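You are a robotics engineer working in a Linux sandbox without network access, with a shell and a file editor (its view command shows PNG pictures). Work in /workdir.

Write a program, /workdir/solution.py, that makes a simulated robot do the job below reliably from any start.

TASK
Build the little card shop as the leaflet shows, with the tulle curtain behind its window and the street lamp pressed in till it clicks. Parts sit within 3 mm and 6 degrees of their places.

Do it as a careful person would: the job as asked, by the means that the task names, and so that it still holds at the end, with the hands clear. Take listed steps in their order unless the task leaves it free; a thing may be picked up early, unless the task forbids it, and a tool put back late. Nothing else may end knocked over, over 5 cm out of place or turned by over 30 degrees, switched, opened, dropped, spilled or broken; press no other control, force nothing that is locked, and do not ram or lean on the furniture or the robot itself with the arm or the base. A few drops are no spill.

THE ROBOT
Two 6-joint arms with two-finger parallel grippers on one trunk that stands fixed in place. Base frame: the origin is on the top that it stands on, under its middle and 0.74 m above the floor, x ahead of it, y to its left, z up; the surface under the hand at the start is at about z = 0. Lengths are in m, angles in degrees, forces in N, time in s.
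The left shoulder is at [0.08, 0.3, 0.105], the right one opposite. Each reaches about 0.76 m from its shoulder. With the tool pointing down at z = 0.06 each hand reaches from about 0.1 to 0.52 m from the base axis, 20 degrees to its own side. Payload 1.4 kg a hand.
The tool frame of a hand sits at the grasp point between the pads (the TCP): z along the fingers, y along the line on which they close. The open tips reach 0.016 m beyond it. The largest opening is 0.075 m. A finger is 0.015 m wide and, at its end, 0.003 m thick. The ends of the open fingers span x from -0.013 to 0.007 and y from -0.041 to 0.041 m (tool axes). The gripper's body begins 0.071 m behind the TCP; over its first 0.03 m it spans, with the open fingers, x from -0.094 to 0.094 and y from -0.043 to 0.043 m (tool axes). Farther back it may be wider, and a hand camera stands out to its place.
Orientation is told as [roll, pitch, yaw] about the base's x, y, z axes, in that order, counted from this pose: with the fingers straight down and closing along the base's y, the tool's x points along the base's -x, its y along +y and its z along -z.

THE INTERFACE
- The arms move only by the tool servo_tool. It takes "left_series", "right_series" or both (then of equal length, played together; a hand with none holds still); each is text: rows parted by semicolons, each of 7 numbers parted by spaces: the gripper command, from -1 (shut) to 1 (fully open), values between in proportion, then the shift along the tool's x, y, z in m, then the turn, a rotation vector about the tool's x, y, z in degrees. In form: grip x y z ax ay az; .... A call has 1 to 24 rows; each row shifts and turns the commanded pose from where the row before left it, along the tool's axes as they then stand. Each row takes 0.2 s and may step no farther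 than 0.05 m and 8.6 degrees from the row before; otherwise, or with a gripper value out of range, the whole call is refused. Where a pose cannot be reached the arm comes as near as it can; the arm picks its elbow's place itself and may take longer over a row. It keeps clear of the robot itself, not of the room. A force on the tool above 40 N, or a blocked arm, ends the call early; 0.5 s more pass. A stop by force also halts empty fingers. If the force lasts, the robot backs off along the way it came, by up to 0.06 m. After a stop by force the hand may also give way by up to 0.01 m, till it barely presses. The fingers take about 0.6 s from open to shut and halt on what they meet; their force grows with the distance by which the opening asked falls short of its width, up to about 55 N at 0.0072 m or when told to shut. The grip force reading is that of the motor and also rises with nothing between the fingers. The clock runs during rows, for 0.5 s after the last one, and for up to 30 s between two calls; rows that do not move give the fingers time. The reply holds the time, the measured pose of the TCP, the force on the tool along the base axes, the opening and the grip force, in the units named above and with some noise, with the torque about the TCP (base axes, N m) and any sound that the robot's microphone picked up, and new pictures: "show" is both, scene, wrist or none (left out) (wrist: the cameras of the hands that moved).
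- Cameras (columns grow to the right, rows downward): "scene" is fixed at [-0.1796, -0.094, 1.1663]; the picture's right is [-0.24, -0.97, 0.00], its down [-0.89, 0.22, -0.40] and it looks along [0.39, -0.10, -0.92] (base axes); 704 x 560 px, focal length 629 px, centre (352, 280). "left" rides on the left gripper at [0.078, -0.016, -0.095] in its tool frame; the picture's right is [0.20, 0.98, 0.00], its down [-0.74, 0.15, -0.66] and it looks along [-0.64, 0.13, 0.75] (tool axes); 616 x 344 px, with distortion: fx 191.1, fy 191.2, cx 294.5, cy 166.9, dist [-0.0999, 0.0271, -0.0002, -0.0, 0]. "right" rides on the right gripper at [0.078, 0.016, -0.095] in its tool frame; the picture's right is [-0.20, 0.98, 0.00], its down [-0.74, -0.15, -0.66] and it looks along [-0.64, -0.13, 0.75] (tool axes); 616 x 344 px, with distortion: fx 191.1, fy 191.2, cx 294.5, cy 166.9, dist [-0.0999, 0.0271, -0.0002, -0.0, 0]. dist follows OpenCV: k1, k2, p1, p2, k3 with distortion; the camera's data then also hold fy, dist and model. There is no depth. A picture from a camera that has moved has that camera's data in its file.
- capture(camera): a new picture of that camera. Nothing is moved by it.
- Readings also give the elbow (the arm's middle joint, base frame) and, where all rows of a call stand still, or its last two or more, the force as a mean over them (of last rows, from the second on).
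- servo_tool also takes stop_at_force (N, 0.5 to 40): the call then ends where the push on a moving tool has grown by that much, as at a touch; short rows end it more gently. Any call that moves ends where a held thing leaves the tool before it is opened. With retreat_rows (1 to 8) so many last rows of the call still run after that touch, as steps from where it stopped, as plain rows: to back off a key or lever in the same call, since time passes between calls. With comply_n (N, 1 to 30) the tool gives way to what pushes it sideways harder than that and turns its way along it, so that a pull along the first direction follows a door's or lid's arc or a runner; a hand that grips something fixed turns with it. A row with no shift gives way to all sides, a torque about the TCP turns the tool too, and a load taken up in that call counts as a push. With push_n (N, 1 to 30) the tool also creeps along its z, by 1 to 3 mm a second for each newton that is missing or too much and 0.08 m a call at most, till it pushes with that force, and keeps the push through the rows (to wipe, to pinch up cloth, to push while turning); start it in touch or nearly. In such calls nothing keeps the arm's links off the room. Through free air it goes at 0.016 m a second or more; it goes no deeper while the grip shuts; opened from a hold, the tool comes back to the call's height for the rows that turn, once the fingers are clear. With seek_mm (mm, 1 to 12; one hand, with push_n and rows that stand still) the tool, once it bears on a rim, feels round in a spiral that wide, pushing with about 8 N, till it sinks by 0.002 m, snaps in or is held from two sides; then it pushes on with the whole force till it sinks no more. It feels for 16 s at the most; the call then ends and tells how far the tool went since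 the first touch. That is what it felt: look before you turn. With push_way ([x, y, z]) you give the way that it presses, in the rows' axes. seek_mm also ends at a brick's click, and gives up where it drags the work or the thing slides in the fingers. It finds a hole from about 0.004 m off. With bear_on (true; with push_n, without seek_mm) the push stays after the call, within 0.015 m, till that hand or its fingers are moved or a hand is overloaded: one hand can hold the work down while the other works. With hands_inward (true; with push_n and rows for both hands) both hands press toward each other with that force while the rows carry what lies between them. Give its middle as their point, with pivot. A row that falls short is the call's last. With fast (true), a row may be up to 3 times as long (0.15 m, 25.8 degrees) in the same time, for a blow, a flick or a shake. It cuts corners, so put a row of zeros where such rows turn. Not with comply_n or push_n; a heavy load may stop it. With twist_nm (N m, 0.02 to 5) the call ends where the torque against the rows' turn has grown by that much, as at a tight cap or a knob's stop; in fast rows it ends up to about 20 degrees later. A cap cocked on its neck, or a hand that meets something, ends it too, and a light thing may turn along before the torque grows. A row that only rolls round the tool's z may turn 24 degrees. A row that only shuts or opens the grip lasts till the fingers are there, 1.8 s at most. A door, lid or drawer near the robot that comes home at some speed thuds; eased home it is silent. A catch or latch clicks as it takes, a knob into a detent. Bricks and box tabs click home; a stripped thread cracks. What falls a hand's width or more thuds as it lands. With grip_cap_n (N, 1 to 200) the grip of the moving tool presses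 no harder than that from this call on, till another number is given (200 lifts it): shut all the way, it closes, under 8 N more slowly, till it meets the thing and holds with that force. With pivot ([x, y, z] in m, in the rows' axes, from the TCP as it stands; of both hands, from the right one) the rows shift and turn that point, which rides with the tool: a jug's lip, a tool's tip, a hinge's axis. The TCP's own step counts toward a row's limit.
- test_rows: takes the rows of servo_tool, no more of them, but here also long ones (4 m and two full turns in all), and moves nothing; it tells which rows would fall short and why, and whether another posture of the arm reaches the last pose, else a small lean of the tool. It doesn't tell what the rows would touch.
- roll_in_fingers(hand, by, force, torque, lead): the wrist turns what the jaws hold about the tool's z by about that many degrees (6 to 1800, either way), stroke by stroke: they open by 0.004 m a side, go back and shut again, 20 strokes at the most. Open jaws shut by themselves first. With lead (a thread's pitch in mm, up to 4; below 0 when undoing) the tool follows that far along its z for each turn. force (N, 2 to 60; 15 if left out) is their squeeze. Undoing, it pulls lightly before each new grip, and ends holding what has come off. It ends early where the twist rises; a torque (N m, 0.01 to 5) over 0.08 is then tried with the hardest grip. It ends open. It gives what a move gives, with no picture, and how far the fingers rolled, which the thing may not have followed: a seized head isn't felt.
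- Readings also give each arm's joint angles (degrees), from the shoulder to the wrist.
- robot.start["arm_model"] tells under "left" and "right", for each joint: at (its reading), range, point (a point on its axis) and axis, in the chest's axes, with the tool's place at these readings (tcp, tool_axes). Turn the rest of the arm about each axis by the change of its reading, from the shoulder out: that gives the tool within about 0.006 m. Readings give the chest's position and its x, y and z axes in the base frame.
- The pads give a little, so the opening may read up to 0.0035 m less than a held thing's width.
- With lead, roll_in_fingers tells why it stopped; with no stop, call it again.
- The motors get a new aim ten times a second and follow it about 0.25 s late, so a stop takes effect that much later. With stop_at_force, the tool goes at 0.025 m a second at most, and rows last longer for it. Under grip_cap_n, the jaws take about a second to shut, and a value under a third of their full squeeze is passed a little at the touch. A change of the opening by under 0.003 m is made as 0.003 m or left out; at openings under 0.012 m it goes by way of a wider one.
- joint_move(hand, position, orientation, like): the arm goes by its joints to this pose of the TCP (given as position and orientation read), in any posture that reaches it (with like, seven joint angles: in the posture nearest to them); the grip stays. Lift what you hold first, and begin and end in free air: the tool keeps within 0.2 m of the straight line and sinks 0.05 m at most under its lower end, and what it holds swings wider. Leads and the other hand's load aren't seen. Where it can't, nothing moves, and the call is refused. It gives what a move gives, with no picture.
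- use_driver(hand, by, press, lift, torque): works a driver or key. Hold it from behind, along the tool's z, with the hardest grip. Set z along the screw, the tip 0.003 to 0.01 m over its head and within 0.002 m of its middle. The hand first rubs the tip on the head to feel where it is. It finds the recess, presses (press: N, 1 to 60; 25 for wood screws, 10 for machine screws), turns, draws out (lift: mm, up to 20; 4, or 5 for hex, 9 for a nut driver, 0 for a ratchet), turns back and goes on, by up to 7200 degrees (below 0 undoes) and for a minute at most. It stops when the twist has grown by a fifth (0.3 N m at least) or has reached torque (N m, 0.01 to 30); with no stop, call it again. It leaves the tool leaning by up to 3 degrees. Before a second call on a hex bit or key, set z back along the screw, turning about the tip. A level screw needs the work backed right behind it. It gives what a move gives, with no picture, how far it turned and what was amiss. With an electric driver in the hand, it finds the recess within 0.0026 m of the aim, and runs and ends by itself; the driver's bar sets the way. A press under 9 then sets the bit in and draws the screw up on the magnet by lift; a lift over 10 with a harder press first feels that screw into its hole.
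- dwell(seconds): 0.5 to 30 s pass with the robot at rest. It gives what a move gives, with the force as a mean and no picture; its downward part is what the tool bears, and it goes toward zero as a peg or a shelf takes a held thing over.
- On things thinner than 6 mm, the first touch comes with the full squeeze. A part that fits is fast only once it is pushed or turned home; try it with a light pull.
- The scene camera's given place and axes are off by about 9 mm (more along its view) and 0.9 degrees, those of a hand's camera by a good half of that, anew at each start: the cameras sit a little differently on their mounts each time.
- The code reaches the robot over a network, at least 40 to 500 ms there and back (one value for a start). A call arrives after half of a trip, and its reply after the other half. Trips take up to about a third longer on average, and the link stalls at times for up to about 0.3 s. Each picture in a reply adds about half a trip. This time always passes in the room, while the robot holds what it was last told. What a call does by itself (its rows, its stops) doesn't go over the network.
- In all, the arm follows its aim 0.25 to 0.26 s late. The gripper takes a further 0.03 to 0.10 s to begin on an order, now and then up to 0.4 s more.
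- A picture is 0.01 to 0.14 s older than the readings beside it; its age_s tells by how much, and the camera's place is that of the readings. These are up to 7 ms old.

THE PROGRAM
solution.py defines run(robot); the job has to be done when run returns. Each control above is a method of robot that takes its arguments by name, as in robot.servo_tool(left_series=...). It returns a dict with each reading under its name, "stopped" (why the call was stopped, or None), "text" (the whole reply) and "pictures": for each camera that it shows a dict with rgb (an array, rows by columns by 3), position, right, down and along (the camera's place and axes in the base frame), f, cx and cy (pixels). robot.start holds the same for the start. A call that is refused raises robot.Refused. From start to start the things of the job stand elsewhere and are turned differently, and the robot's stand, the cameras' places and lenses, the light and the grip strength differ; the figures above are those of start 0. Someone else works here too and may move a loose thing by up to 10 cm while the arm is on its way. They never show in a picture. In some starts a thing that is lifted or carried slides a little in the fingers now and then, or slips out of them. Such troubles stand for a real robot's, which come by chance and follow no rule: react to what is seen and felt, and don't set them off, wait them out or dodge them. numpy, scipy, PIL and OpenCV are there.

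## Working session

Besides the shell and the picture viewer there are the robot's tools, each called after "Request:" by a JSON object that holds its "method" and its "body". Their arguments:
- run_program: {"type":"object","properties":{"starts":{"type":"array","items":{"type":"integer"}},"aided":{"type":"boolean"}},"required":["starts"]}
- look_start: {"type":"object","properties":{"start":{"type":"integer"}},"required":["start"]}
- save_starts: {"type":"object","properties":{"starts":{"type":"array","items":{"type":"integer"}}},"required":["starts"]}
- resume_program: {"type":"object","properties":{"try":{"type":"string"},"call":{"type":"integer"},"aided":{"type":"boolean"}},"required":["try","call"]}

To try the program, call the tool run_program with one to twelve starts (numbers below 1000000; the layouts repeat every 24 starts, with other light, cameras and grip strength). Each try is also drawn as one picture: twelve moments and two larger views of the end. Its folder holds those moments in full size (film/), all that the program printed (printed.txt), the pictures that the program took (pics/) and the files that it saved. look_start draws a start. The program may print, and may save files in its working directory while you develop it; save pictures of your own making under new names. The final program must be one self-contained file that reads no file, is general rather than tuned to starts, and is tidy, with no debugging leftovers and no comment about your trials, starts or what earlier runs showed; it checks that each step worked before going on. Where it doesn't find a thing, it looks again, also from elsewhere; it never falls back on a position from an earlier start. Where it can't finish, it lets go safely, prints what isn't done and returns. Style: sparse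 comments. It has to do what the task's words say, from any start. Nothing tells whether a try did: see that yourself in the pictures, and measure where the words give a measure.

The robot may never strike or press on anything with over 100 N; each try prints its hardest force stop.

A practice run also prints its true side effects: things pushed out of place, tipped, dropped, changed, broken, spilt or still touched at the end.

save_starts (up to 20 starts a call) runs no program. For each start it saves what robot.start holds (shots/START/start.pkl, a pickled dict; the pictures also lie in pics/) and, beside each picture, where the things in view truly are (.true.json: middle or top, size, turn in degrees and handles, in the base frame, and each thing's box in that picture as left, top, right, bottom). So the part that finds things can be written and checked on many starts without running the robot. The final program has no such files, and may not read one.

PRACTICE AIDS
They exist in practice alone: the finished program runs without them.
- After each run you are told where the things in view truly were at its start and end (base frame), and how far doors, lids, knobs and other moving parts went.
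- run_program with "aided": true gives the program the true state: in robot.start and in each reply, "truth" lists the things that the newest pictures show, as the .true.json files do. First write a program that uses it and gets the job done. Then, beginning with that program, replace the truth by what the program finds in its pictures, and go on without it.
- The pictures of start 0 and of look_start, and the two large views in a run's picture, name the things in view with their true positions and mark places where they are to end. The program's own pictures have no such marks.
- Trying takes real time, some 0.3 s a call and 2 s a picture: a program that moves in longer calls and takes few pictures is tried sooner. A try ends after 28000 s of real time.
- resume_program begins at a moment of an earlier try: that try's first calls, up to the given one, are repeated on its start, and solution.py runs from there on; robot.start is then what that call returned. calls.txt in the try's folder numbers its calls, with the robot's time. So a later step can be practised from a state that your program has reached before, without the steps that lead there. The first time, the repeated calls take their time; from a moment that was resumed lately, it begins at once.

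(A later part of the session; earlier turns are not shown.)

Request:
{"method": "run_program", "body": {"starts": [148,149,150,151,152,153,154,155], "aided": true}}

```text
start 148: the program ran to its end; ended at 1260 s after 1269 calls; force stops 0; side effects: none; picture: runs/073_start148/film.png
truly, at the start (base frame, m): shop plinth middle [0.337, -0.335, 0.051], turned 175.0 degrees; striped rear wall middle [0.41, -0.138, 0.048], turned -95.0 degrees; short side wall middle [0.239, -0.164, 0.048], turned -95.0 degrees; short side wall middle [0.301, -0.089, 0.048], turned -95.0 degrees; shop front wall middle [0.354, -0.133, 0.048], turned -95.0 degrees; tulle curtain middle [0.183, -0.159, 0.045], turned -95.0 degrees; arched gate middle [0.189, -0.069, 0.04], turned -95.0 degrees; little dress form middle [0.095, -0.414, 0.035], turned 62.0 degrees; little shop counter middle [0.26, -0.564, 0.017], turned -137.0 degrees; little rose pot middle [0.145, -0.435, 0.016], turned -12.0 degrees; little rose pot middle [0.057, -0.574, 0.016], turned -46.0 degrees; lattice roof middle [0.374, -0.565, 0.023], turned 82.0 degrees; roof sign middle [0.245, -0.079, 0.024], turned -95.0 degrees; brick chimney middle [0.195, -0.534, 0.017], turned 122.0 degrees; little street lamp middle [0.194, -0.576, 0.038], turned 107.0 degrees; blue house page middle [0.37, 0.295, 0.005], turned -92.0 degrees
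truly, at the end (base frame, m): shop plinth middle [0.337, -0.336, 0.051], turned 174.0 degrees; shop front wall middle [0.339, -0.313, 0.058], turned 174.0 degrees; tulle curtain middle [0.311, -0.325, 0.047], turned 174.0 degrees; arched gate middle [0.379, -0.3, 0.042], turned 176.0 degrees; little rose pot middle [0.296, -0.274, 0.024], turned 132.0 degrees; little rose pot middle [0.336, -0.278, 0.024], turned -156.0 degrees; lattice roof middle [0.335, -0.355, 0.118], turned 173.0 degrees; roof sign middle [0.351, -0.357, 0.149], turned 173.0 degrees; brick chimney middle [0.3, -0.351, 0.148], turned 173.0 degrees; little street lamp middle [0.422, -0.284, 0.046], turned -109.0 degrees; blue house page middle [0.37, 0.295, 0.005], turned -92.0 degrees; shop-front cover middle [0.218, 0.25, 0.006], turned -88.0 degrees; scrapbook leaflet middle [0.579, 0.43, 0.133], turned -90.0 degrees; brass thumb nut middle [0.27, 0.13, 0.006], turned 90.0 degrees; back cover middle [0.23, 0.43, 0.035], turned -90.0 degrees; wooden spacer bead middle [0.218, 0.14, 0.005], turned 90.0 degrees

start 149: the program ran to its end; ended at 1293 s after 860 calls; force stops 0; side effects: none; picture: runs/073_start149/film.png
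truly, at the start (base frame, m): shop plinth middle [0.273, -0.293, 0.051], turned -85.0 degrees; striped rear wall middle [0.441, -0.077, 0.048], turned -92.0 degrees; short side wall middle [0.272, -0.111, 0.048], turned -92.0 degrees; short side wall middle [0.331, -0.033, 0.048], turned -92.0 degrees; shop front wall middle [0.385, -0.075, 0.048], turned -92.0 degrees; tulle curtain middle [0.216, -0.11, 0.045], turned -92.0 degrees; arched gate middle [0.218, -0.02, 0.04], turned -92.0 degrees; little dress form middle [0.436, -0.237, 0.035], turned 81.0 degrees; little shop counter middle [0.036, -0.523, 0.017], turned 68.0 degrees; little rose pot middle [0.155, -0.595, 0.016], turned 168.0 degrees; little rose pot middle [0.155, -0.358, 0.016], turned -4.0 degrees; lattice roof middle [0.374, -0.571, 0.023], turned -94.0 degrees; roof sign middle [0.273, -0.026, 0.024], turned -92.0 degrees; brick chimney middle [0.444, -0.319, 0.017], turned -46.0 degrees; little street lamp middle [0.271, -0.547, 0.038], turned 110.0 degrees; blue house page middle [0.37, 0.345, 0.005], turned -92.0 degrees
truly, at the end (base frame, m): shop plinth middle [0.273, -0.293, 0.051], turned -85.0 degrees; striped rear wall middle [0.335, -0.287, 0.058], turned 95.0 degrees; shop front wall middle [0.251, -0.296, 0.058], turned -85.0 degrees; arched gate middle [0.231, -0.258, 0.042], turned 94.0 degrees; little rose pot middle [0.219, -0.344, 0.024], turned -172.0 degrees; little rose pot middle [0.216, -0.304, 0.024], turned -46.0 degrees; lattice roof middle [0.293, -0.292, 0.118], turned -84.0 degrees; roof sign middle [0.292, -0.276, 0.149], turned -84.0 degrees; brick chimney middle [0.297, -0.327, 0.148], turned 6.0 degrees; little street lamp middle [0.207, -0.218, 0.046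], turned -64.0 degrees; blue house page middle [0.37, 0.345, 0.005], turned -92.0 degrees; brass thumb nut middle [0.27, 0.18, 0.006], turned 90.0 degrees; shop-front cover middle [0.218, 0.3, 0.006], turned -88.0 degrees; wooden spacer bead middle [0.218, 0.19, 0.005], turned 90.0 degrees; brass thumb nut middle [0.27, 0.124, 0.006], turned 90.0 degrees; slotted panel stand middle [0.327, -0.073, 0.009], turned -92.0 degrees

start 150: the program ran to its end; ended at 1401 s after 868 calls; force stops 0; side effects: none; picture: runs/073_start150/film.png
truly, at the start (base frame, m): shop plinth middle [0.285, -0.32, 0.051], turned -90.0 degrees; striped rear wall middle [0.414, -0.07, 0.048], turned -86.0 degrees; short side wall middle [0.249, -0.122, 0.048], turned -86.0 degrees; short side wall middle [0.299, -0.038, 0.048], turned -86.0 degrees; shop front wall middle [0.358, -0.074, 0.048], turned -86.0 degrees; tulle curtain middle [0.193, -0.125, 0.045], turned -86.0 degrees; arched gate middle [0.185, -0.036, 0.04], turned -86.0 degrees; little dress form middle [0.417, -0.288, 0.035], turned 30.0 degrees; little shop counter middle [0.154, -0.274, 0.017], turned 148.0 degrees; little rose pot middle [0.344, -0.517, 0.016], turned 39.0 degrees; little rose pot middle [0.286, -0.51, 0.016], turned -66.0 degrees; lattice roof middle [0.382, -0.674, 0.023], turned 83.0 degrees; roof sign middle [0.242, -0.037, 0.024], turned -86.0 degrees; brick chimney middle [0.136, -0.518, 0.017], turned 112.0 degrees; little street lamp middle [0.246, -0.641, 0.038], turned 111.0 degrees; blue house page middle [0.37, 0.345, 0.005], turned -92.0 degrees
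truly, at the end (base frame, m): shop plinth middle [0.284, -0.321, 0.051], turned -90.0 degrees; striped rear wall middle [0.346, -0.321, 0.058], turned 90.0 degrees; shop front wall middle [0.262, -0.321, 0.058], turned -90.0 degrees; arched gate middle [0.244, -0.283, 0.042], turned 89.0 degrees; little rose pot middle [0.226, -0.368, 0.024], turned 23.0 degrees; little rose pot middle [0.225, -0.328, 0.024], turned -67.0 degrees; lattice roof middle [0.304, -0.322, 0.118], turned -89.0 degrees; roof sign middle [0.303, -0.306, 0.149], turned 92.0 degrees; brick chimney middle [0.305, -0.357, 0.148], turned -179.0 degrees; little street lamp middle [0.223, -0.241, 0.046], turned -162.0 degrees; blue house page middle [0.37, 0.345, 0.005], turned -92.0 degrees; brass thumb nut middle [0.27, 0.18, 0.006], turned 90.0 degrees; shop-front cover middle [0.218, 0.3, 0.006], turned -88.0 degrees; wooden spacer bead middle [0.218, 0.19, 0.005], turned 90.0 degrees; brass thumb nut middle [0.27, 0.124, 0.006], turned 90.0 degrees; scrapbook leaflet middle [0.579, 0.48, 0.133], turned -90.0 degrees

start 151: the program ran to its end; ended at 1224 s after 756 calls; force stops 0; side effects: none; picture: runs/073_start151/film.png
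truly, at the start (base frame, m): shop plinth middle [0.277, -0.409, 0.051], turned -91.0 degrees; striped rear wall middle [0.441, -0.2, 0.048], turned -90.0 degrees; short side wall middle [0.273, -0.24, 0.048], turned -90.0 degrees; short side wall middle [0.329, -0.16, 0.048], turned -90.0 degrees; shop front wall middle [0.385, -0.2, 0.048], turned -90.0 degrees; tulle curtain middle [0.217, -0.24, 0.045], turned -90.0 degrees; arched gate middle [0.215, -0.15, 0.04], turned -90.0 degrees; little dress form middle [0.254, -0.595, 0.035], turned 125.0 degrees; little shop counter middle [0.142, -0.502, 0.017], turned -58.0 degrees; little rose pot middle [0.352, -0.561, 0.016], turned -112.0 degrees; little rose pot middle [0.399, -0.486, 0.016], turned -54.0 degrees; lattice roof middle [0.365, -0.708, 0.023], turned -90.0 degrees; roof sign middle [0.271, -0.155, 0.024], turned -90.0 degrees; brick chimney middle [0.058, -0.53, 0.017], turned 61.0 degrees; little street lamp middle [0.219, -0.68, 0.038], turned 113.0 degrees; blue house page middle [0.37, 0.245, 0.005], turned -92.0 degrees
truly, at the end (base frame, m): shop plinth middle [0.276, -0.409, 0.051], turned -91.0 degrees; short side wall middle [0.295, -0.482, 0.058], turned 179.0 degrees; short side wall middle [0.299, -0.337, 0.058], turned 179.0 degrees; shop front wall middle [0.254, -0.408, 0.058], turned -91.0 degrees; tulle curtain middle [0.268, -0.435, 0.047], turned 88.0 degrees; arched gate middle [0.238, -0.369, 0.042], turned 90.0 degrees; little shop counter middle [0.311, -0.376, 0.025], turned -91.0 degrees; little rose pot middle [0.218, -0.453, 0.024], turned -129.0 degrees; little rose pot middle [0.219, -0.413, 0.024], turned -146.0 degrees; lattice roof middle [0.296, -0.41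, 0.118], turned -93.0 degrees; roof sign middle [0.297, -0.394, 0.149], turned -93.0 degrees; brick chimney middle [0.294, -0.445, 0.148], turned 178.0 degrees; little street lamp middle [0.218, -0.327, 0.046], turned 39.0 degrees; blue house page middle [0.37, 0.245, 0.005], turned -92.0 degrees; scrapbook leaflet middle [0.579, 0.38, 0.133], turned -90.0 degrees; back cover middle [0.23, 0.38, 0.035], turned -90.0 degrees

start 152: the program ran to its end; ended at 1229 s after 770 calls; force stops 0; side effects: none; picture: runs/073_start152/film.png
truly, at the start (base frame, m): shop plinth middle [0.331, -0.431, 0.051], turned -6.0 degrees; striped rear wall middle [0.435, -0.175, 0.048], turned -90.0 degrees; short side wall middle [0.267, -0.215, 0.048], turned -90.0 degrees; short side wall middle [0.323, -0.135, 0.048], turned -90.0 degrees; shop front wall middle [0.379, -0.175, 0.048], turned -90.0 degrees; tulle curtain middle [0.211, -0.215, 0.045], turned -90.0 degrees; little dress form middle [0.099, -0.497, 0.035], turned -52.0 degrees; little shop counter middle [0.056, -0.584, 0.017], turned 4.0 degrees; little rose pot middle [0.355, -0.295, 0.016], turned -101.0 degrees; little rose pot middle [0.188, -0.522, 0.016], turned 76.0 degrees; lattice roof middle [0.381, -0.678, 0.023], turned -81.0 degrees; roof sign middle [0.266, -0.13, 0.024], turned -90.0 degrees; brick chimney middle [0.242, -0.647, 0.017], turned 78.0 degrees; little street lamp middle [0.158, -0.689, 0.038], turned 80.0 degrees; blue house page middle [0.37, 0.245, 0.005], turned -92.0 degrees; slotted panel stand middle [0.322, -0.175, 0.009], turned -90.0 degrees
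truly, at the end (base frame, m): shop plinth middle [0.331, -0.431, 0.051], turned -6.0 degrees; short side wall middle [0.406, -0.418, 0.058], turned 84.0 degrees; short side wall middle [0.262, -0.403, 0.058], turned 84.0 degrees; shop front wall middle [0.329, -0.453, 0.058], turned -6.0 degrees; tulle curtain middle [0.356, -0.441, 0.047], turned 173.0 degrees; arched gate middle [0.289, -0.465, 0.042], turned 175.0 degrees; little rose pot middle [0.331, -0.489, 0.024], turned 103.0 degrees; little rose pot middle [0.371, -0.493, 0.024], turned 11.0 degrees; lattice roof middle [0.333, -0.411, 0.118], turned -7.0 degrees; roof sign middle [0.317, -0.409, 0.149], turned 172.0 degrees; brick chimney middle [0.367, -0.414, 0.148], turned 173.0 degrees; little street lamp middle [0.246, -0.482, 0.046], turned -17.0 degrees; blue house page middle [0.37, 0.245, 0.005], turned -92.0 degrees; scrapbook leaflet middle [0.579, 0.38, 0.133], turned -90.0 degrees; back cover middle [0.23, 0.38, 0.035], turned -90.0 degrees; shop-front cover middle [0.218, 0.2, 0.006], turned -88.0 degrees

start 153: the program ran to its end; ended at 1302 s after 761 calls; force stops 0; side effects: none; picture: runs/073_start153/film.png
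truly, at the start (base frame, m): shop plinth middle [0.214, -0.43, 0.051], turned 85.0 degrees; striped rear wall middle [0.422, -0.192, 0.048], turned -83.0 degrees; short side wall middle [0.26, -0.251, 0.048], turned -83.0 degrees; short side wall middle [0.306, -0.165, 0.048], turned -83.0 degrees; shop front wall middle [0.367, -0.199, 0.048], turned -83.0 degrees; tulle curtain middle [0.204, -0.258, 0.045], turned -83.0 degrees; arched gate middle [0.193, -0.168, 0.04], turned -83.0 degrees; little dress form middle [0.432, -0.353, 0.035], turned 96.0 degrees; little shop counter middle [0.253, -0.611, 0.017], turned 20.0 degrees; little rose pot middle [0.388, -0.504, 0.016], turned 126.0 degrees; little rose pot middle [0.193, -0.672, 0.016], turned -58.0 degrees; lattice roof middle [0.377, -0.656, 0.023], turned 96.0 degrees; roof sign middle [0.249, -0.167, 0.024], turned -83.0 degrees; brick chimney middle [0.106, -0.619, 0.017], turned 105.0 degrees; little street lamp middle [0.237, -0.72, 0.038], turned 117.0 degrees; blue house page middle [0.37, 0.245, 0.005], turned -92.0 degrees
truly, at the end (base frame, m): shop plinth middle [0.214, -0.429, 0.051], turned 84.0 degrees; shop front wall middle [0.236, -0.432, 0.058], turned 83.0 degrees; tulle curtain middle [0.225, -0.404, 0.047], turned -96.0 degrees; arched gate middle [0.249, -0.471, 0.042], turned -97.0 degrees; little rose pot middle [0.272, -0.43, 0.024], turned 60.0 degrees; little rose pot middle [0.277, -0.389, 0.024], turned 101.0 degrees; lattice roof middle [0.195, -0.427, 0.118], turned 85.0 degrees; roof sign middle [0.193, -0.444, 0.149], turned 85.0 degrees; brick chimney middle [0.198, -0.392, 0.148], turned -96.0 degrees; little street lamp middle [0.265, -0.515, 0.046], turned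 -130.0 degrees; blue house page middle [0.37, 0.245, 0.005], turned -92.0 degrees; scrapbook leaflet middle [0.579, 0.38, 0.133], turned -90.0 degrees; back cover middle [0.23, 0.38, 0.035], turned -90.0 degrees; shop-front cover middle [0.218, 0.2, 0.006], turned -88.0 degrees; card shop leaflet middle [0.571, -0.433, 0.133], turned -92.0 degrees; pink house page middle [0.37, 0.515, 0.005], turned -88.0 degrees

start 154: the program ran to its end; ended at 1586 s after 1004 calls; force stops 0; side effects: none; picture: runs/073_start154/film.png
truly, at the start (base frame, m): shop plinth middle [0.335, -0.303, 0.051], turned -83.0 degrees; striped rear wall middle [0.404, -0.082, 0.048], turned -90.0 degrees; short side wall middle [0.236, -0.123, 0.048], turned -90.0 degrees; short side wall middle [0.292, -0.043, 0.048], turned -90.0 degrees; shop front wall middle [0.348, -0.083, 0.048], turned -90.0 degrees; tulle curtain middle [0.18, -0.123, 0.045], turned -90.0 degrees; arched gate middle [0.178, -0.033, 0.04], turned -90.0 degrees; little dress form middle [0.134, -0.412, 0.035], turned -51.0 degrees; little shop counter middle [0.229, -0.509, 0.017], turned 165.0 degrees; little rose pot middle [0.108, -0.644, 0.016], turned 75.0 degrees; little rose pot middle [0.172, -0.462, 0.016], turned -80.0 degrees; lattice roof middle [0.384, -0.57, 0.023], turned -81.0 degrees; roof sign middle [0.234, -0.038, 0.024], turned -90.0 degrees; brick chimney middle [0.205, -0.397, 0.017], turned -136.0 degrees; little street lamp middle [0.277, -0.634, 0.038], turned 67.0 degrees; blue house page middle [0.37, 0.345, 0.005], turned -92.0 degrees
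truly, at the end (base frame, m): shop plinth middle [0.333, -0.303, 0.051], turned -83.0 degrees; shop front wall middle [0.312, -0.306, 0.058], turned -83.0 degrees; tulle curtain middle [0.329, -0.33, 0.047], turned 98.0 degrees; arched gate middle [0.29, -0.27, 0.042], turned 96.0 degrees; little rose pot middle [0.277, -0.316, 0.024], turned 129.0 degrees; little rose pot middle [0.281, -0.356, 0.024], turned -72.0 degrees; lattice roof middle [0.353, -0.301, 0.118], turned -82.0 degrees; roof sign middle [0.351, -0.284, 0.149], turned -81.0 degrees; brick chimney middle [0.358, -0.335, 0.148], turned -172.0 degrees; little street lamp middle [0.264, -0.232, 0.046], turned 172.0 degrees; blue house page middle [0.37, 0.345, 0.005], turned -92.0 degrees; brass thumb nut middle [0.27, 0.18, 0.006], turned 90.0 degrees; shop-front cover middle [0.218, 0.3, 0.006], turned -88.0 degrees; wooden spacer bead middle [0.218, 0.19, 0.005], turned 90.0 degrees; brass thumb nut middle [0.27, 0.124, 0.006], turned 90.0 degrees; scrapbook leaflet middle [0.579, 0.48, 0.133], turned -90.0 degrees

start 155: the program ran to its end; ended at 1912 s after 1072 calls; force stops 0; side effects: none; picture: runs/073_start155/film.png
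truly, at the start (base frame, m): shop plinth middle [0.132, -0.477, 0.051], turned -176.0 degrees; striped rear wall middle [0.425, -0.223, 0.048], turned -100.0 degrees; short side wall middle [0.253, -0.233, 0.048], turned -100.0 degrees; short side wall middle [0.322, -0.164, 0.048], turned -100.0 degrees; shop front wall middle [0.37, -0.213, 0.048], turned -100.0 degrees; tulle curtain middle [0.198, -0.223, 0.045], turned -100.0 degrees; arched gate middle [0.212, -0.134, 0.04], turned -100.0 degrees; little dress form middle [0.324, -0.545, 0.035], turned 112.0 degrees; little shop counter middle [0.377, -0.6, 0.017], turned 103.0 degrees; little rose pot middle [0.399, -0.4, 0.016], turned -37.0 degrees; little rose pot middle [0.069, -0.646, 0.016], turned 105.0 degrees; lattice roof middle [0.388, -0.728, 0.023], turned -176.0 degrees; roof sign middle [0.267, -0.149, 0.024], turned -100.0 degrees; brick chimney middle [0.313, -0.429, 0.017], turned -14.0 degrees; little street lamp middle [0.206, -0.692, 0.038], turned 98.0 degrees; blue house page middle [0.37, 0.245, 0.005], turned -92.0 degrees
truly, at the end (base frame, m): shop plinth middle [0.127, -0.498, 0.051], turned 179.0 degrees; striped rear wall middle [0.126, -0.561, 0.058], turned 179.0 degrees; short side wall middle [0.054, -0.517, 0.058], turned 89.0 degrees; short side wall middle [0.198, -0.519, 0.058], turned 89.0 degrees; shop front wall middle [0.37, -0.213, 0.048], turned -100.0 degrees; tulle curtain middle [0.101, -0.49, 0.047], turned -2.0 degrees; arched gate middle [0.242, -0.141, 0.032], turned -100.0 degrees; little dress form middle [0.1, -0.511, 0.043], turned 78.0 degrees; little rose pot middle [0.399, -0.4, 0.016], turned -37.0 degrees; little rose pot middle [0.069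, -0.646, 0.016], turned 105.0 degrees; lattice roof middle [0.388, -0.728, 0.023], turned -176.0 degrees; roof sign middle [0.267, -0.149, 0.024], turned -100.0 degrees; brick chimney middle [0.313, -0.429, 0.017], turned -14.0 degrees; little street lamp middle [0.206, -0.692, 0.038], turned 98.0 degrees; blue house page middle [0.37, 0.245, 0.005], turned -92.0 degrees; slotted panel stand middle [0.314, -0.203, 0.009], turned -100.0 degrees
```

```bash
cd /workdir && python dev/sum.py 73
```

```text
start148 !the arm would meet the | slid rear wall[ 0. 3. -0.5] | slid right wall[-0.5 7.5 -2. ] | left pot x5 | slid roof[ 0.5 5.75 -1.5 ] | The shop is built. | t 1259.5 MB 378 cpu 133
start149 BAD curtain [-1, 6, 0] t11 | The curtain redo | front wall x4 | slid front wall[-0.25 -0.75 1.25] | T:roof: the roof is not where it was. | The shop is built. | t 1292.7 MB 381 cpu 53
start150 slid counter[-1.5 5. -1.75] | slid counter[ 0.75 4. -1. ] | slid counter[ 0. 2.5 -2.75] | BAD curtain [0, -7, 0] t11 | The curtain redo | front wall x10 | slid front wall[ 0. 4. -1.] | The shop is built. | t 1399.6 MB 389 cpu 54
start151 T:counter: the counter is not where it was. | The curtain redo | BAD curtain [0, -7, 0] t11 | The curtain redo | slid right wall[ 0. 2. -0.5] | slid chimney[-0.25 1.25 0.5 ] | The shop is built. | t 1223.8 MB 382 cpu 52
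start152 T:right pot: the plinth is not where it was. | T:lamp: the plinth is not where it was. | lamp x4 | The shop is built. | t 1228.4 MB 375 cpu 48
start153 BAD curtain [1, -6, 0] t11 | The curtain redo | sign x4 | The shop is built. | t 1300.9 MB 382 cpu 47
start154 BAD curtain [0, -6, 0] t11 | The curtain redo | BAD gate [-1, -5, 0] t11 | The gate redo | T:lamp: it did not click. | BAD gate [-1, -6, 0] t11 | The gate redo | slid front wall[ 0. 2. -1.25] | The shop is built. | t 1585.2 MB 415 cpu 76
start155 BAD curtain [0, 6, 0] t11 | The curtain redo | BAD curtain [0, 6, 0] t11 | The curtain redo | BAD curtain [0, -6, 0] t11 | The curtain redo | BAD curtain [0, -6, 0] t11 | The curtain redo | slid left wall[-0.25 4.25 -0.25] | T:gate: stopped in row 4 (right hand): the held thing left the tool; the commanded pose is | T:gate: the gate is nowhere to be seen. | Stopping: the gate could not be set in. | Not done: gate, front wall, left pot, right pot, lamp, roof, chimney, sign. | t 1910.7 MB 1001 cpu 82
```

View /workdir/runs/073_start155/film.png

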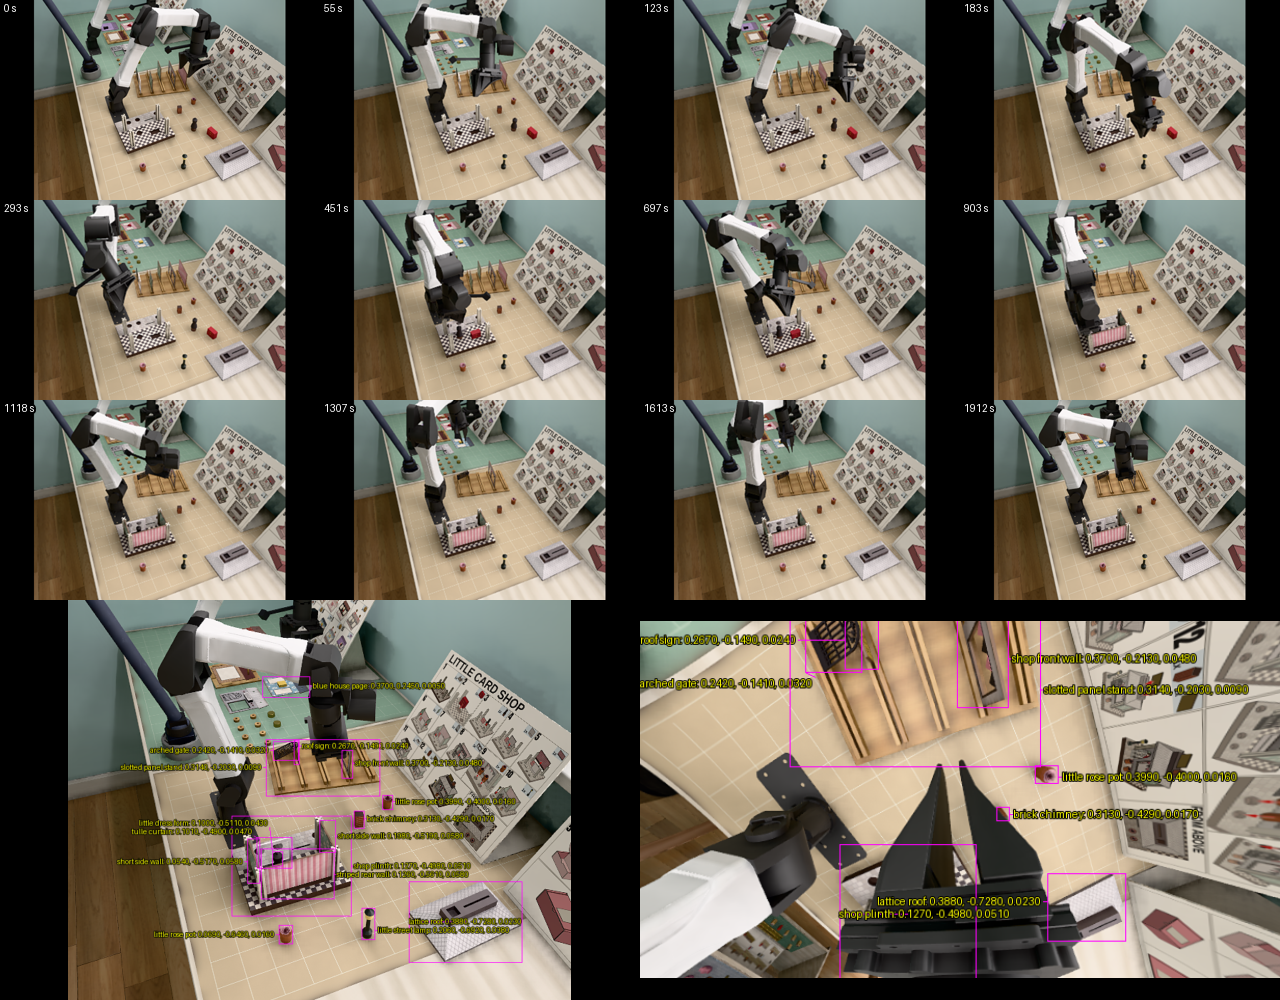

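```bash
cd /workdir && grep -n "== gate" -A40 runs/073_start155/dev.txt | cut -c1-220 | head -70; ls runs/073_start155 | head -20; wc -l src/*.py
```

```text
145:== gate cost 0.3 tilt 5 [ 0.  0. 60.] to [-38. -39.  16.] pic 138 call 504
146-   locate rack 138 0.72 [ 307.99 -208.49    0.73 -100.39]
147-   locate rack 139 0.70 [ 307.83 -208.75    0.65 -100.38]
148-   take [-0.66  0.19  0.42 -0.06 -0.33  0.03] [ 0.79  0.    0.43 -0.   -0.33  0.  ]
149-   !! call 518 stopped in row 4 (right hand): the held thing left the tool; the commanded pose is now the measured one ['stopped in row 4 (right hand): the held thing left the tool; the commanded pose is now the meas
150-Trouble with the gate: stopped in row 4 (right hand): the held thing left the tool; the commanded pose is now the measured one.
151- recover 518 141
152-   locate rack 147 0.59 [ 307.86 -208.78    0.49 -100.6 ]
153- examine gate 0.24 [ 2.9 -0.5  0.4  2.2  0.3 -0.5]  pic 148 7
154-   search gate 0.00 0.00 tilt 0
155-   search gate 0.00 0.00 tilt 0
156-   search gate 0.00 0.00 tilt 0
157-   search gate 0.00 0.00 tilt 0
158-Trouble with the gate: the gate is nowhere to be seen.
159- recover 595 176
160-   search gate 0.00 0.00 tilt 0
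161-   search gate 0.00 0.00 tilt 0
162-   search gate 0.00 0.00 tilt 0
163-   search gate 0.00 0.00 tilt 0
164-Trouble with the gate: the gate is nowhere to be seen.
165- recover 656 204
166-   search gate 0.00 0.00 tilt 0
167-   search gate 0.00 0.00 tilt 0
168-   search gate 0.00 0.00 tilt 0
169-   search gate 0.00 0.00 tilt 0
170-Trouble with the gate: the gate is nowhere to be seen.
171- recover 714 232
172-   search gate 0.00 0.00 tilt 0
173-   search gate 0.00 0.00 tilt 0
174-   search gate 0.00 0.00 tilt 0
175-   search gate 0.00 0.00 tilt 0
176-Trouble with the gate: the gate is nowhere to be seen.
177- recover 774 260
178-   search gate 0.00 0.00 tilt 0
179-   search gate 0.00 0.00 tilt 0
180-   search gate 0.00 0.00 tilt 0
181-   search gate 0.00 0.00 tilt 0
182-Trouble with the gate: the gate is nowhere to be seen.
183- recover 834 288
184-   search gate 0.00 0.00 tilt 0
185-   search gate 0.00 0.00 tilt 0
calls.pkl
calls.txt
dev.txt
film
film.png
log000.pkl
log050.pkl
log100.pkl
log150.pkl
log200.pkl
log250.pkl
log300.pkl
log350.pkl
log400.pkl
pics
printed.txt
solution.py
   178 src/a_geom.py
   113 src/b_shape.py
   209 src/c_parts.py
   211 src/d_view.py
   142 src/e_board.py
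    60 src/e_search.py
    28 src/f_calib.py
   236 src/g_arm.py
    74 src/h_plan.py
   339 src/i_bench.py
   286 src/j_build.py
   296 src/k_job.py
  2172 total
```

```bash
cd /workdir && cat src/c_parts.py
```

```text
# ---------------------------------------------------------------- the kit

FLOOR, POST_TOP, RAIL_TOP, RACK_FLOOR, RIDGE, LANTERN = 16., 101., 18., 6., 46., 63.
UP = (0, 0, 1)
POSTS = list(itertools.product((-72, 72), (-22, 62)))
SOCKETS = [oblong(-53.5, -14.5, 23.5, 44.5, FLOOR), oblong(-7.5, 59.5, -10, -6, FLOOR),
           oblong(-58.5, -17.5, -41, -37, FLOOR), circle(11.5, FLOOR, 26, 14),
           circle(10.5, FLOOR, 6, -58), circle(10.5, FLOOR, 46, -58), circle(9.5, FLOOR, -80, -60)]


def rectangle(x0, x1, z0, z1):
    return [(x0, z0), (x1, z0), (x1, z1), (x0, z1)]


def arch(radius, centre, x=0.):
    a = np.linspace(0, np.pi, 13)
    return [(x - radius, 0), (x + radius, 0), *zip(x + radius * np.cos(a), centre + radius * np.sin(a))]


def card(width, height, *openings):
    return Shape([panel(rectangle(-width / 2, width / 2, 0, height))],
                 [(upright(m, side * 1.5), (0, side, 0)) for m in openings for side in (1, -1)], step=2)


PLINTH = Shape([box(-100, 100, -80, 80, 0, FLOOR)]
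               + [box(x - 7, x + 7, y - 7, y + 7, FLOOR, POST_TOP) for x, y in POSTS],
               [(outline, UP) for outline in SOCKETS], step=3)
RACK = Shape([box(-88, 88, -130, 130, 0, RACK_FLOOR)]
             + [box(-80, 80, y - 8, y + 8, RACK_FLOOR, RAIL_TOP) for y in span(112, 56)],
             [(oblong(-80, 80, y - 2, y + 2, RAIL_TOP), UP) for y in span(112, 56)], step=4)
REAR_WALL, SIDE_WALL, SIGN = card(137, 84), card(77, 84), card(56, 36)
FRONT_WALL = card(137, 84, arch(16, 45, -38), rectangle(-4, 56, 14, 68))
CURTAIN = card(66, 78, rectangle(-28, 28, 14, 69))
GATE = Shape([panel(arch(20, 48))])
COUNTER = Shape([box(-19, 19, -10, 10, 0, 34)])
CHIMNEY = Shape([box(-9, 9, -9, 9, 0, 34)])
DRESS_FORM = Shape([lathe((11, 0), (11, 7), (2.5, 10), (2.5, 19.5), (13, 19.5), (11.3, 30), (7.2, 42),
                          (9.7, 54), (9.5, 60.6), (2.5, 64), (2.5, 70))])
LAMP = Shape([lathe((9, 0), (9, 12), (3.8, 16.7), (3.8, 55.3), (6.6, 55.3), (7.4, 68.3), (8.7, 68.3), (.3, 76))])
POT = Shape([lathe((10, 0), (10, 14), (11.7, 18), (11.7, 23), (9.7, 28)), lathe((.3, 31.7), (.3, 32))])
ROOF = Shape([np.array([oblong(-85, 85, -55, 55, 0), oblong(-85, 85, -55, 55, 6),
                        oblong(-56, 56, -18, 18, 30)]), box(-52, 52, -15, 15, 30, RIDGE)],
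             [(oblong(-44.5, 12.5, -2, 2, RIDGE), UP), (oblong(25.5, 44.5, -9.5, 9.5, RIDGE), UP)], step=2)

# The cards that stand free in a slot, and the most that each seems to lean when it is wedged fast.
CARDS = {CURTAIN: 1.5, GATE: 2.1, SIGN: 3.2}

# What the hand keeps out of: the leaflets, the scene camera's pole and the arm's own foot.
ROOM = Shape([np.array([oblong(x, 700, -1000, 500, z) for x, z in ((515, 0), (515, 60), (640, 280))]),
              box(-60, 55, -55, 55, 0, 500)], step=20)
ARM_FOOT = Shape([lathe((42, 0), (42, 150)) + BASE, box(-40, 40, -102, 102, 0, 8) + BASE], step=8)
UPPER_ARM = Shape([box(-26, 26, -26, 26, 40, 290)], step=20)
CAMERA = Shape([box(-10, 100, -5, 38, -140, -85)], step=8)


@functools.cache
def hand_shape(gap):
    """The fingers at an opening and the gripper's body, in the tool's frame."""
    sections = [(-70, -92, 23), (-60, -84, 23), (-48, -68, 23), (-25, -41, 12.5), (-11, -26, 7.5), (15, -7, 3)]
    fingers = [np.array([oblong(back, 6, *sorted([side * gap / 2, side * (gap / 2 + thick)]), z)
                         for z, back, thick in sections]) for side in (1, -1)]
    return Shape(fingers + [box(-96, 6, -44, 44, -101, -69), box(-80, -10, -35, 35, -200, -101)], step=3)


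# Shade, redness and blueness (logarithms, against the bare table), then the spread of each.
RED, BRICK = (-1.2, 1, .25, .5, .3, .2), (-1.05, .42, -.25, .3, .15, .25)
SLATE, BLACK = (-.85, .1, .1, .2, .07, .07), (-1.45, .08, .03, .45, .12, .15)
IRON, GLOW = (-1.6, -.03, 0, .5, .1, .15), (-.15, .02, -.35, .3, .08, .15)
CLAY, ROSE = (-1.05, .5, -.45, .3, .15, .35), (-1.05, .4, .26, .6, .22, .13)
GREY, PALE = (-.5, -.01, .19, .35, .05, .05), (0, -.05, .16, .2, .05, .05)
PINK, GREEN = (-.47, .2, .11, .2, .12, .07), (-.43, -.1, -.03, .2, .12, .07)
WOOD, HOLE = (-.35, .15, -.2, .25, .07, .13), (-1.7, .1, .2, .6, .17, .1)
BRASS = (-.1, .28, 0, .4, .2, .15)


def dots(colour, xs, ys, zs):
    return [(point, colour) for point in grid(xs, ys, zs)]


PAINT = {
    PLINTH: dots(PALE, [-40, -15, 26, 75], [-68], [FLOOR]),
    RACK: dots(WOOD, [-84, 84], [-126, -84, -28, 28, 84, 126], [RACK_FLOOR]),
    REAR_WALL: dots(PINK, [-55, -20, 20, 55], [0], [54]),
    SIDE_WALL: dots(GREEN, [-20, 20], [0], [54]),
    COUNTER: dots(RED, [-15, 0, 15], [0], [10, 32]),
    CHIMNEY: dots(BRICK, [0], [0], [6, 16]) + dots(SLATE, [0], [0], [33]),
    DRESS_FORM: dots(BLACK, [0], [0], [4, 25, 42, 56]),
    LAMP: dots(IRON, [0], [0], [6, 25, 42]) + dots(GLOW, [0], [0], [61]),
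    POT: dots(CLAY, [0], [0], [4, 14]) + dots(ROSE, [0], [0], [28]),
    ROOF: (dots(GREY, [-45, -30, 0, 18], [-9, 9], [RIDGE]) + dots(HOLE, [35], [0], [RIDGE])
           + dots(PALE, [-70, 0, 70], [-40, 40], [15])),
}
# What tells the top from the bottom.
TOP_MARKS = {COUNTER: (grid([0], [-10, 10], [15.4, 26.2]), BRASS), POT: (circle(4, 30, sides=6), ROSE)}


# For parts that may fall over: how they come to lie, and at what heights they are gripped then.
ON_END, ON_FACE, ON_HEAD = turn('y', 90), turn('x', 90), turn('y', 180)
FALLEN = {COUNTER: ([ON_END, ON_FACE], [22, 26, 17, 12]), CHIMNEY: ([ON_END], [22, 26, 17, 12]),
          POT: ([turn('y', 85), ON_HEAD], [20, 17, 12]), DRESS_FORM: ([turn('y', 95)], [56, 25, 4]),
          LAMP: ([ON_END], [66, 6])}


def resting(shape, R):
    """The pose of a shape that is turned by R and rests on the table with its middle over the origin."""
    corners = apply(R, shape.corners)
    return shift(*-(corners.min(0) + corners.max(0))[:2] / 2, -corners[:, 2].min()) @ R


def attitudes(shape):
    """The ways in which a shape can rest, upright first."""
    return [EYE] + [resting(shape, R) for R in FALLEN.get(shape, [[]])[0]]


def jams(shape, side):
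    """Poses of a card that has one corner in its slot and rides on the rim with the other."""
    out, lean = grid(range(1, 17, 2), span(12, 2)).T
    half = shape.high[0]
    return (shift(z=4) @ turn('x', lean) @ shift(side * (half - out), 0, -4)
            @ turn('y', side * np.degrees(np.arctan2(8, 2 * half - out))) @ shift(-side * half))


class Thing:
    """Something that rests on the table, on another thing or in the hand; turns: its symmetry."""

    def __init__(self, name, shape, turns=1):
        self.name, self.shape, self.turns, self.round = name, shape, turns, turns > 4
        self.base, self.local, self.dropped = None, None, False

    @property
    def pose(self):
        return self.local if self.base is None else self.base.pose @ self.local

    @property
    def middle(self):
        return apply(self.pose, [self.shape.middle])[0]

    def put(self, pose, base=None):
        self.base, self.local = base, pose if base is None else inv(base.pose) @ pose


class Site:
    """A place for a part: where it enters its host (None: the table), and how far it goes in."""

    def __init__(self, host, mouth, depth, attitude=EYE):
        self.host, self.mouth, self.depth, self.attitude = host, mouth, depth, attitude
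        self.local = shift(*mouth) @ shift(z=-depth) @ attitude

    @property
    def pose(self):
        return self.local if self.host is None else self.host.pose @ self.local

    def turned(self, angle):
        return Site(self.host, self.mouth, self.depth, self.attitude @ turn('z', angle))


class Part(Thing):
    """A piece of the kit; holds: the (x, z) at which it may be gripped, best first.

    A card is noted as upright in its slot; sway tells how far its top leans out of that.
    """

    def __init__(self, name, shape, turns, home, holds, slot=None):
        super().__init__(name, shape, turns)
        self.home, self.holds, self.slot = home, np.array(holds), slot
        self.seated, self.settings, self.failures, self.sway, self.bias = False, 0, [], 0, 0

    @property
    def play(self):
        """By how much the fingers open wider than the part to pick it up."""
        return max(20, 2 * abs(self.sway) + 9)

    @property
    def depth(self):
        """How deep it sits in what carries it."""
        return next((site.depth for site in (self.home, self.slot) if site and site.host is self.base), 0)


def kit(plinth, rack):
    """The parts in the leaflet's order."""
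    def floor(x, y):
        return Site(plinth, (x, y, FLOOR), 8)

    def grooves(x, y, yaw=0):
        return Site(plinth, (x, y, POST_TOP), POST_TOP - FLOOR, turn('z', yaw))

    def slot(x, y):
        return Site(rack, (x, y, RAIL_TOP), RAIL_TOP - RACK_FLOOR)
    roof = Part('roof', ROOF, 1, Site(plinth, (0, 20, POST_TOP), 6), grid([0, 15, -15], [47]))
    side = grid([0, 10, -10], [70, 77])
    front = [(-17, 76), (0, 80), (-17, 67), (-17, 58), (-32, 76), (20, 80)]
    return [
        Part('counter', COUNTER, 2, floor(-34, 34), grid([0, 7], [31, 36])),
        Part('dress form', DRESS_FORM, 24, floor(26, 14), [(0, 54), (0, 63)]),
        Part('curtain', CURTAIN, 2, floor(26, -8), grid([18, -18], [77]), slot(40, -112)),
        Part('rear wall', REAR_WALL, 2, grooves(0, 62), grid([0, 20, -20], [66, 76, 56]), slot(0, 112)),
        Part('left wall', SIDE_WALL, 2, grooves(-72, 20, 90), side, slot(-40, 0)),
        Part('right wall', SIDE_WALL, 2, grooves(72, 20, 90), side, slot(40, -56)),
        Part('gate', GATE, 2, floor(-38, -39), [(0, 60)], slot(-50, -112)),
        Part('front wall', FRONT_WALL, 1, grooves(0, -22), front, slot(0, 56)),
        Part('left pot', POT, 24, floor(6, -58), [(0, 27)]),
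        Part('right pot', POT, 24, floor(46, -58), [(0, 27)]),
        Part('lamp', LAMP, 24, floor(-80, -60), [(0, 23), (0, LANTERN)]),
        roof,
        Part('chimney', CHIMNEY, 4, Site(roof, (35, 0, RIDGE), 8), grid([0], [28, 33])),
        Part('sign', SIGN, 2, Site(roof, (-16, 0, RIDGE), 8), grid([0, 10, -10], [31, 34]), slot(-45, -56)),
    ]
```

```bash
cd /workdir && sed -n 1,58p src/i_bench.py; sed -n 140,275p src/i_bench.py
```

```text
# ---------------------------------------------------------------- the work place

def spread_out(q, count):
    """Of many joint angles, a few that differ as much as can be."""
    chosen = [0]
    for _ in range(count - 1):
        apart = np.linalg.norm((q[:, None] - q[chosen]) * [1.5, 1, 1, 1, 1, .5], axis=2)
        chosen.append(apart.min(1).argmax())
    return list(q[chosen])


def enough(thing, support):
    """Tells whether an outline is supported well enough; the rack's and a fallen pot's show but poorly."""
    return support > (.3 if thing.shape is RACK or thing.shape is POT and thing.dropped else .39)


class Bench:
    """Keeps track of where things are, and moves the hand about between them."""

    def __init__(self, robot):
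        self.arm, self.random = Arm(robot), np.random.default_rng(1)
        self.plinth, self.rack = Thing('plinth', PLINTH), Thing('rack', RACK)
        self.parts, self.load, self.margin = kit(self.plinth, self.rack), None, 45
        for part in self.parts:
            if part.slot:
                part.base, part.local = self.rack, part.slot.local

    def family(self, thing):
        """A thing and all that it carries, each with its pose in the thing's frame."""
        members = {thing: EYE}
        for part in self.parts:
            if part.base is thing:
                members.update({member: part.local @ T for member, T in self.family(part).items()})
        return members

    def obstacles(self, *others):
        roots = [t for t in [self.plinth, self.rack] + self.parts if t.base is None and t.local is not None]
        return [(thing.shape, root.pose @ T) for root in roots for thing, T in self.family(root).items()
                if thing not in others]

    def space(self):
        load = self.load and (self.load.shape, self.load.local)
        return Space(self.arm.model, self.obstacles(), max(self.arm.gap, self.arm.opening), load)

    def ceiling(self):
        tops = [apply(T, shape.corners)[:, 2].max() for shape, T in self.obstacles()]
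        return max([POST_TOP] + tops) + self.margin + 6 * bool(self.load)

    def rise(self):
        path = self.space().column(self.arm.q, self.ceiling())
        if len(path) > 1:
            self.arm.go(path[1:])
        if not self.arm.in_step:
            self.arm.set_aim()

    def travel(self, q):
    def calibrate(self, floors):
        """Looks at the plinth from all round and fits the arm to that; gives the pictures."""
        for _ in range(4):
            self.plinth.put(level(floors[-1].camera @ floors[-1].board[0], 0))
            views = self.circle_round(apply(self.plinth.pose, [(0, 25, FLOOR)])[0], 9)
            fresh = self.floors(views)
            for used in (floors + fresh, fresh) if len(fresh) > 5 else ():
                model, errors = calibrate(self.arm.model, used)
                if errors.max() < 4:
                    self.arm.model, self.margin = model, 14
                    used[-1].place(model)
                    self.plinth.put(level(used[-1].camera @ used[-1].board[0], 0))
                    return views
            floors = fresh or floors
        raise Trouble('the arm could not be calibrated')

    def survey(self):
        self.arm.opening, views, floors = 10, [], []
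        for _ in range(3):
            if not floors:
                views = self.sweep()
                floors = self.floors(views)
        if not floors:
            raise Trouble('the plinth is nowhere to be seen')
        views += self.calibrate(floors)
        for view in views:
            view.place(self.arm.model)
        loose = [self.rack] + [part for part in self.parts if not part.slot]
        for thing in sorted(loose, key=lambda thing: -thing.shape.high[0]):
            self.search(thing, views)
        for thing in loose + [self.plinth]:
            if thing.local is None or not self.confirm(thing):
                self.find(thing)
        self.arm.set_aim()

    def assembly(self, thing):
        """The shape and the coloured points of a thing with all that it carries."""
        family = self.family(thing)
        return (joined([(member.shape, T) for member, T in family.items()]),
                [(apply(T, [point])[0], colour) for member, T in family.items()
                 for point, colour in PAINT.get(member.shape, [])])

    def match(self, thing, T, views, reach, swing):
        """Fits a thing's outline near T; gives the pose and the support."""
        shape, sights = self.assembly(thing)[0], self.sights(views, *self.family(thing))
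        sights.sort(key=lambda s: -len(s[0].outline(shape, T, s[2])[0]) / np.sum((s[0].camera - T)[:3, 3] ** 2))
        middle = apply(T, [thing.shape.middle])[0]
        radius = np.abs(apply(T, shape.corners) - middle)[:, :2].max()
        swing = 0 if thing.round and not fallen(T) else swing
        ranges = span(reach, 1.5), span(reach, 1.5), 0, 0, 0, span(swing, min(100 / radius, 7.5))
        if thing.dropped:
            return fit(shape, T, sights[:6], ranges, (9, 9, .3, .3, .3, swing + .1), 1., inv(T) @ shift(*middle))
        play = 1 if thing.base is None else 4
        return fit(shape, level(T, T[2, 3]), sights[:6], ranges, (9, 9, .3 * play, .1 * play, .1 * play, swing + .1), 1.)

    def room_on_table(self, z, limit, *others):
        """For each cell of the table, how far the nearest thing is at a height."""
        taken = self.obstacles(*others) + [(ROOM, EYE), (ARM_FOOT, EYE)]
        return np.min([shape.distance(apply(inv(T), TABLE + [0, 0, z]), limit) for shape, T in taken], 0)

    def search(self, thing, views, near=None):
        """Looks for a thing by its colours and outline; tells whether it seems to be there.

        A dropped thing may lie in any way, on the table or on something flat.
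        """
        (shape, paint), family, found = self.assembly(thing), self.family(thing), [(0, None, 0)]
        small = shape.high[0] < 25
        for floor in (0, RACK_FLOOR, FLOOR) if thing.dropped else (0,):
            allowed = self.room_on_table(floor + 6, 10, *family) > 3
            if floor:
                allowed &= self.room_on_table(floor - 2, 10, *family) < 0
            if near is not None:
                allowed &= np.linalg.norm(TABLE[..., :2] - near[:2], axis=2) < 200
            for A in attitudes(thing.shape)[:None if thing.dropped else 1] if paint and allowed.any() else ():
                A, circuit = shift(z=floor) @ A, 360 if fallen(A) else 1 if thing.round else 360 / thing.turns
                peaks = colour_peaks([(apply(A, [point])[0], colour) for point, colour in paint], views,
                                     np.arange(0, circuit, 15 if small else 4), allowed, 3)
                if near is not None and thing is self.rack:
                    peaks.append((peaks[0][0], thing.pose))
                found += [(colour, *self.match(thing, T @ A, views, 7.5, 45 if small else 6))
                          for colour, T in peaks if colour > .2]
        for colour, T, _ in sorted(found[1:], key=lambda f: f[0] * f[2])[-2:]:
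            middle = shift(*apply(T, [shape.middle])[0])
            found += [(colour, *self.match(thing, middle @ turn('z', yaw) @ inv(middle) @ T, views, 9, 30))
                      for yaw in range(0, 360, 45) if fallen(T)]
        if thing.dropped:
            found[1:] = [f for f in found[1:] if separation(shape, f[1][None], self.obstacles(*family))[0] > -5]
        colour, T, support = max(found, key=lambda f: f[0] * f[2])
        self.found = colour, support  # dev
        if colour * support > .15:
            thing.put(T)
        return colour * support > .15

    def locate(self, thing, views, reach, swing):
        """Renews a thing's pose from pictures; tells whether it is there."""
        T, support = self.match(thing, thing.pose, views, reach, swing)
        self.support = support  # dev
        if enough(thing, support):
            thing.put(T, thing.base)
        return enough(thing, support)

    def confirm(self, thing):
        """Looks closely at where a thing seems to be; tells whether it is there."""
        views = self.circle_round(thing.middle + [0, 0, 12], 4 if thing is self.rack or thing.dropped else 2, 150, 260)
        if thing.shape in (ROOF, RACK):
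            thing.put(max((self.match(thing, thing.pose @ turn('z', a), views, 3, 2) for a in (0, 180)),
                          key=lambda f: f[1])[0])
        if thing.dropped:
            return self.make_out(thing, views)
        return self.locate(thing, views, 6, 4) and (thing is not self.plinth or self.track_plinth(views[-1]))

    def make_out(self, part, views):
        """Settles how a dropped part lies, flat or askew, and which end is its top; tells whether it is there."""
        fits = [self.match(part, part.pose, views, 6, 9)]
        fits.append(fit_askew(part.shape, fits[0][0], self.sights(views, *self.family(part))))
        T, support = max(fits, key=lambda f: f[1])
        self.support = support  # dev
        if part.shape in TOP_MARKS:
            marks, colour = TOP_MARKS[part.shape]
            fits = [self.match(part, U, views, 4.5, 0) for U in (T, T @ shift(z=part.shape.high[2]) @ ON_HEAD)]
            print('   ends', [(round(tilt_of(f[0])), round(f[1], 2), likeness(views, apply(f[0], marks), colour).mean().round(3)) for f in fits])  # dev
            T, _ = max(fits, key=lambda f: f[1] + 3 * likeness(views, apply(f[0], marks), colour).mean() - on_head(f[0]) / 15)
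        part.put(T)
        return enough(part, support)

    def find(self, thing):
        """Looks for a thing round where it last was, and then everywhere."""
        for n, near in enumerate(([] if thing.local is None else [thing.pose[:3, 3]] * 2) + [None] * 2):
            thing.dropped |= n > 0 and thing.shape in FALLEN
            views = self.sweep() if near is None else self.circle_round(near + [0, 0, 20], 4, 260, 360)
            if thing is self.plinth and any(self.track_plinth(view) for view in views[::-1]):
                return
            if self.search(thing, views, near) and self.confirm(thing):
                return
        raise Trouble(f'the {thing.name} is nowhere to be seen')
```

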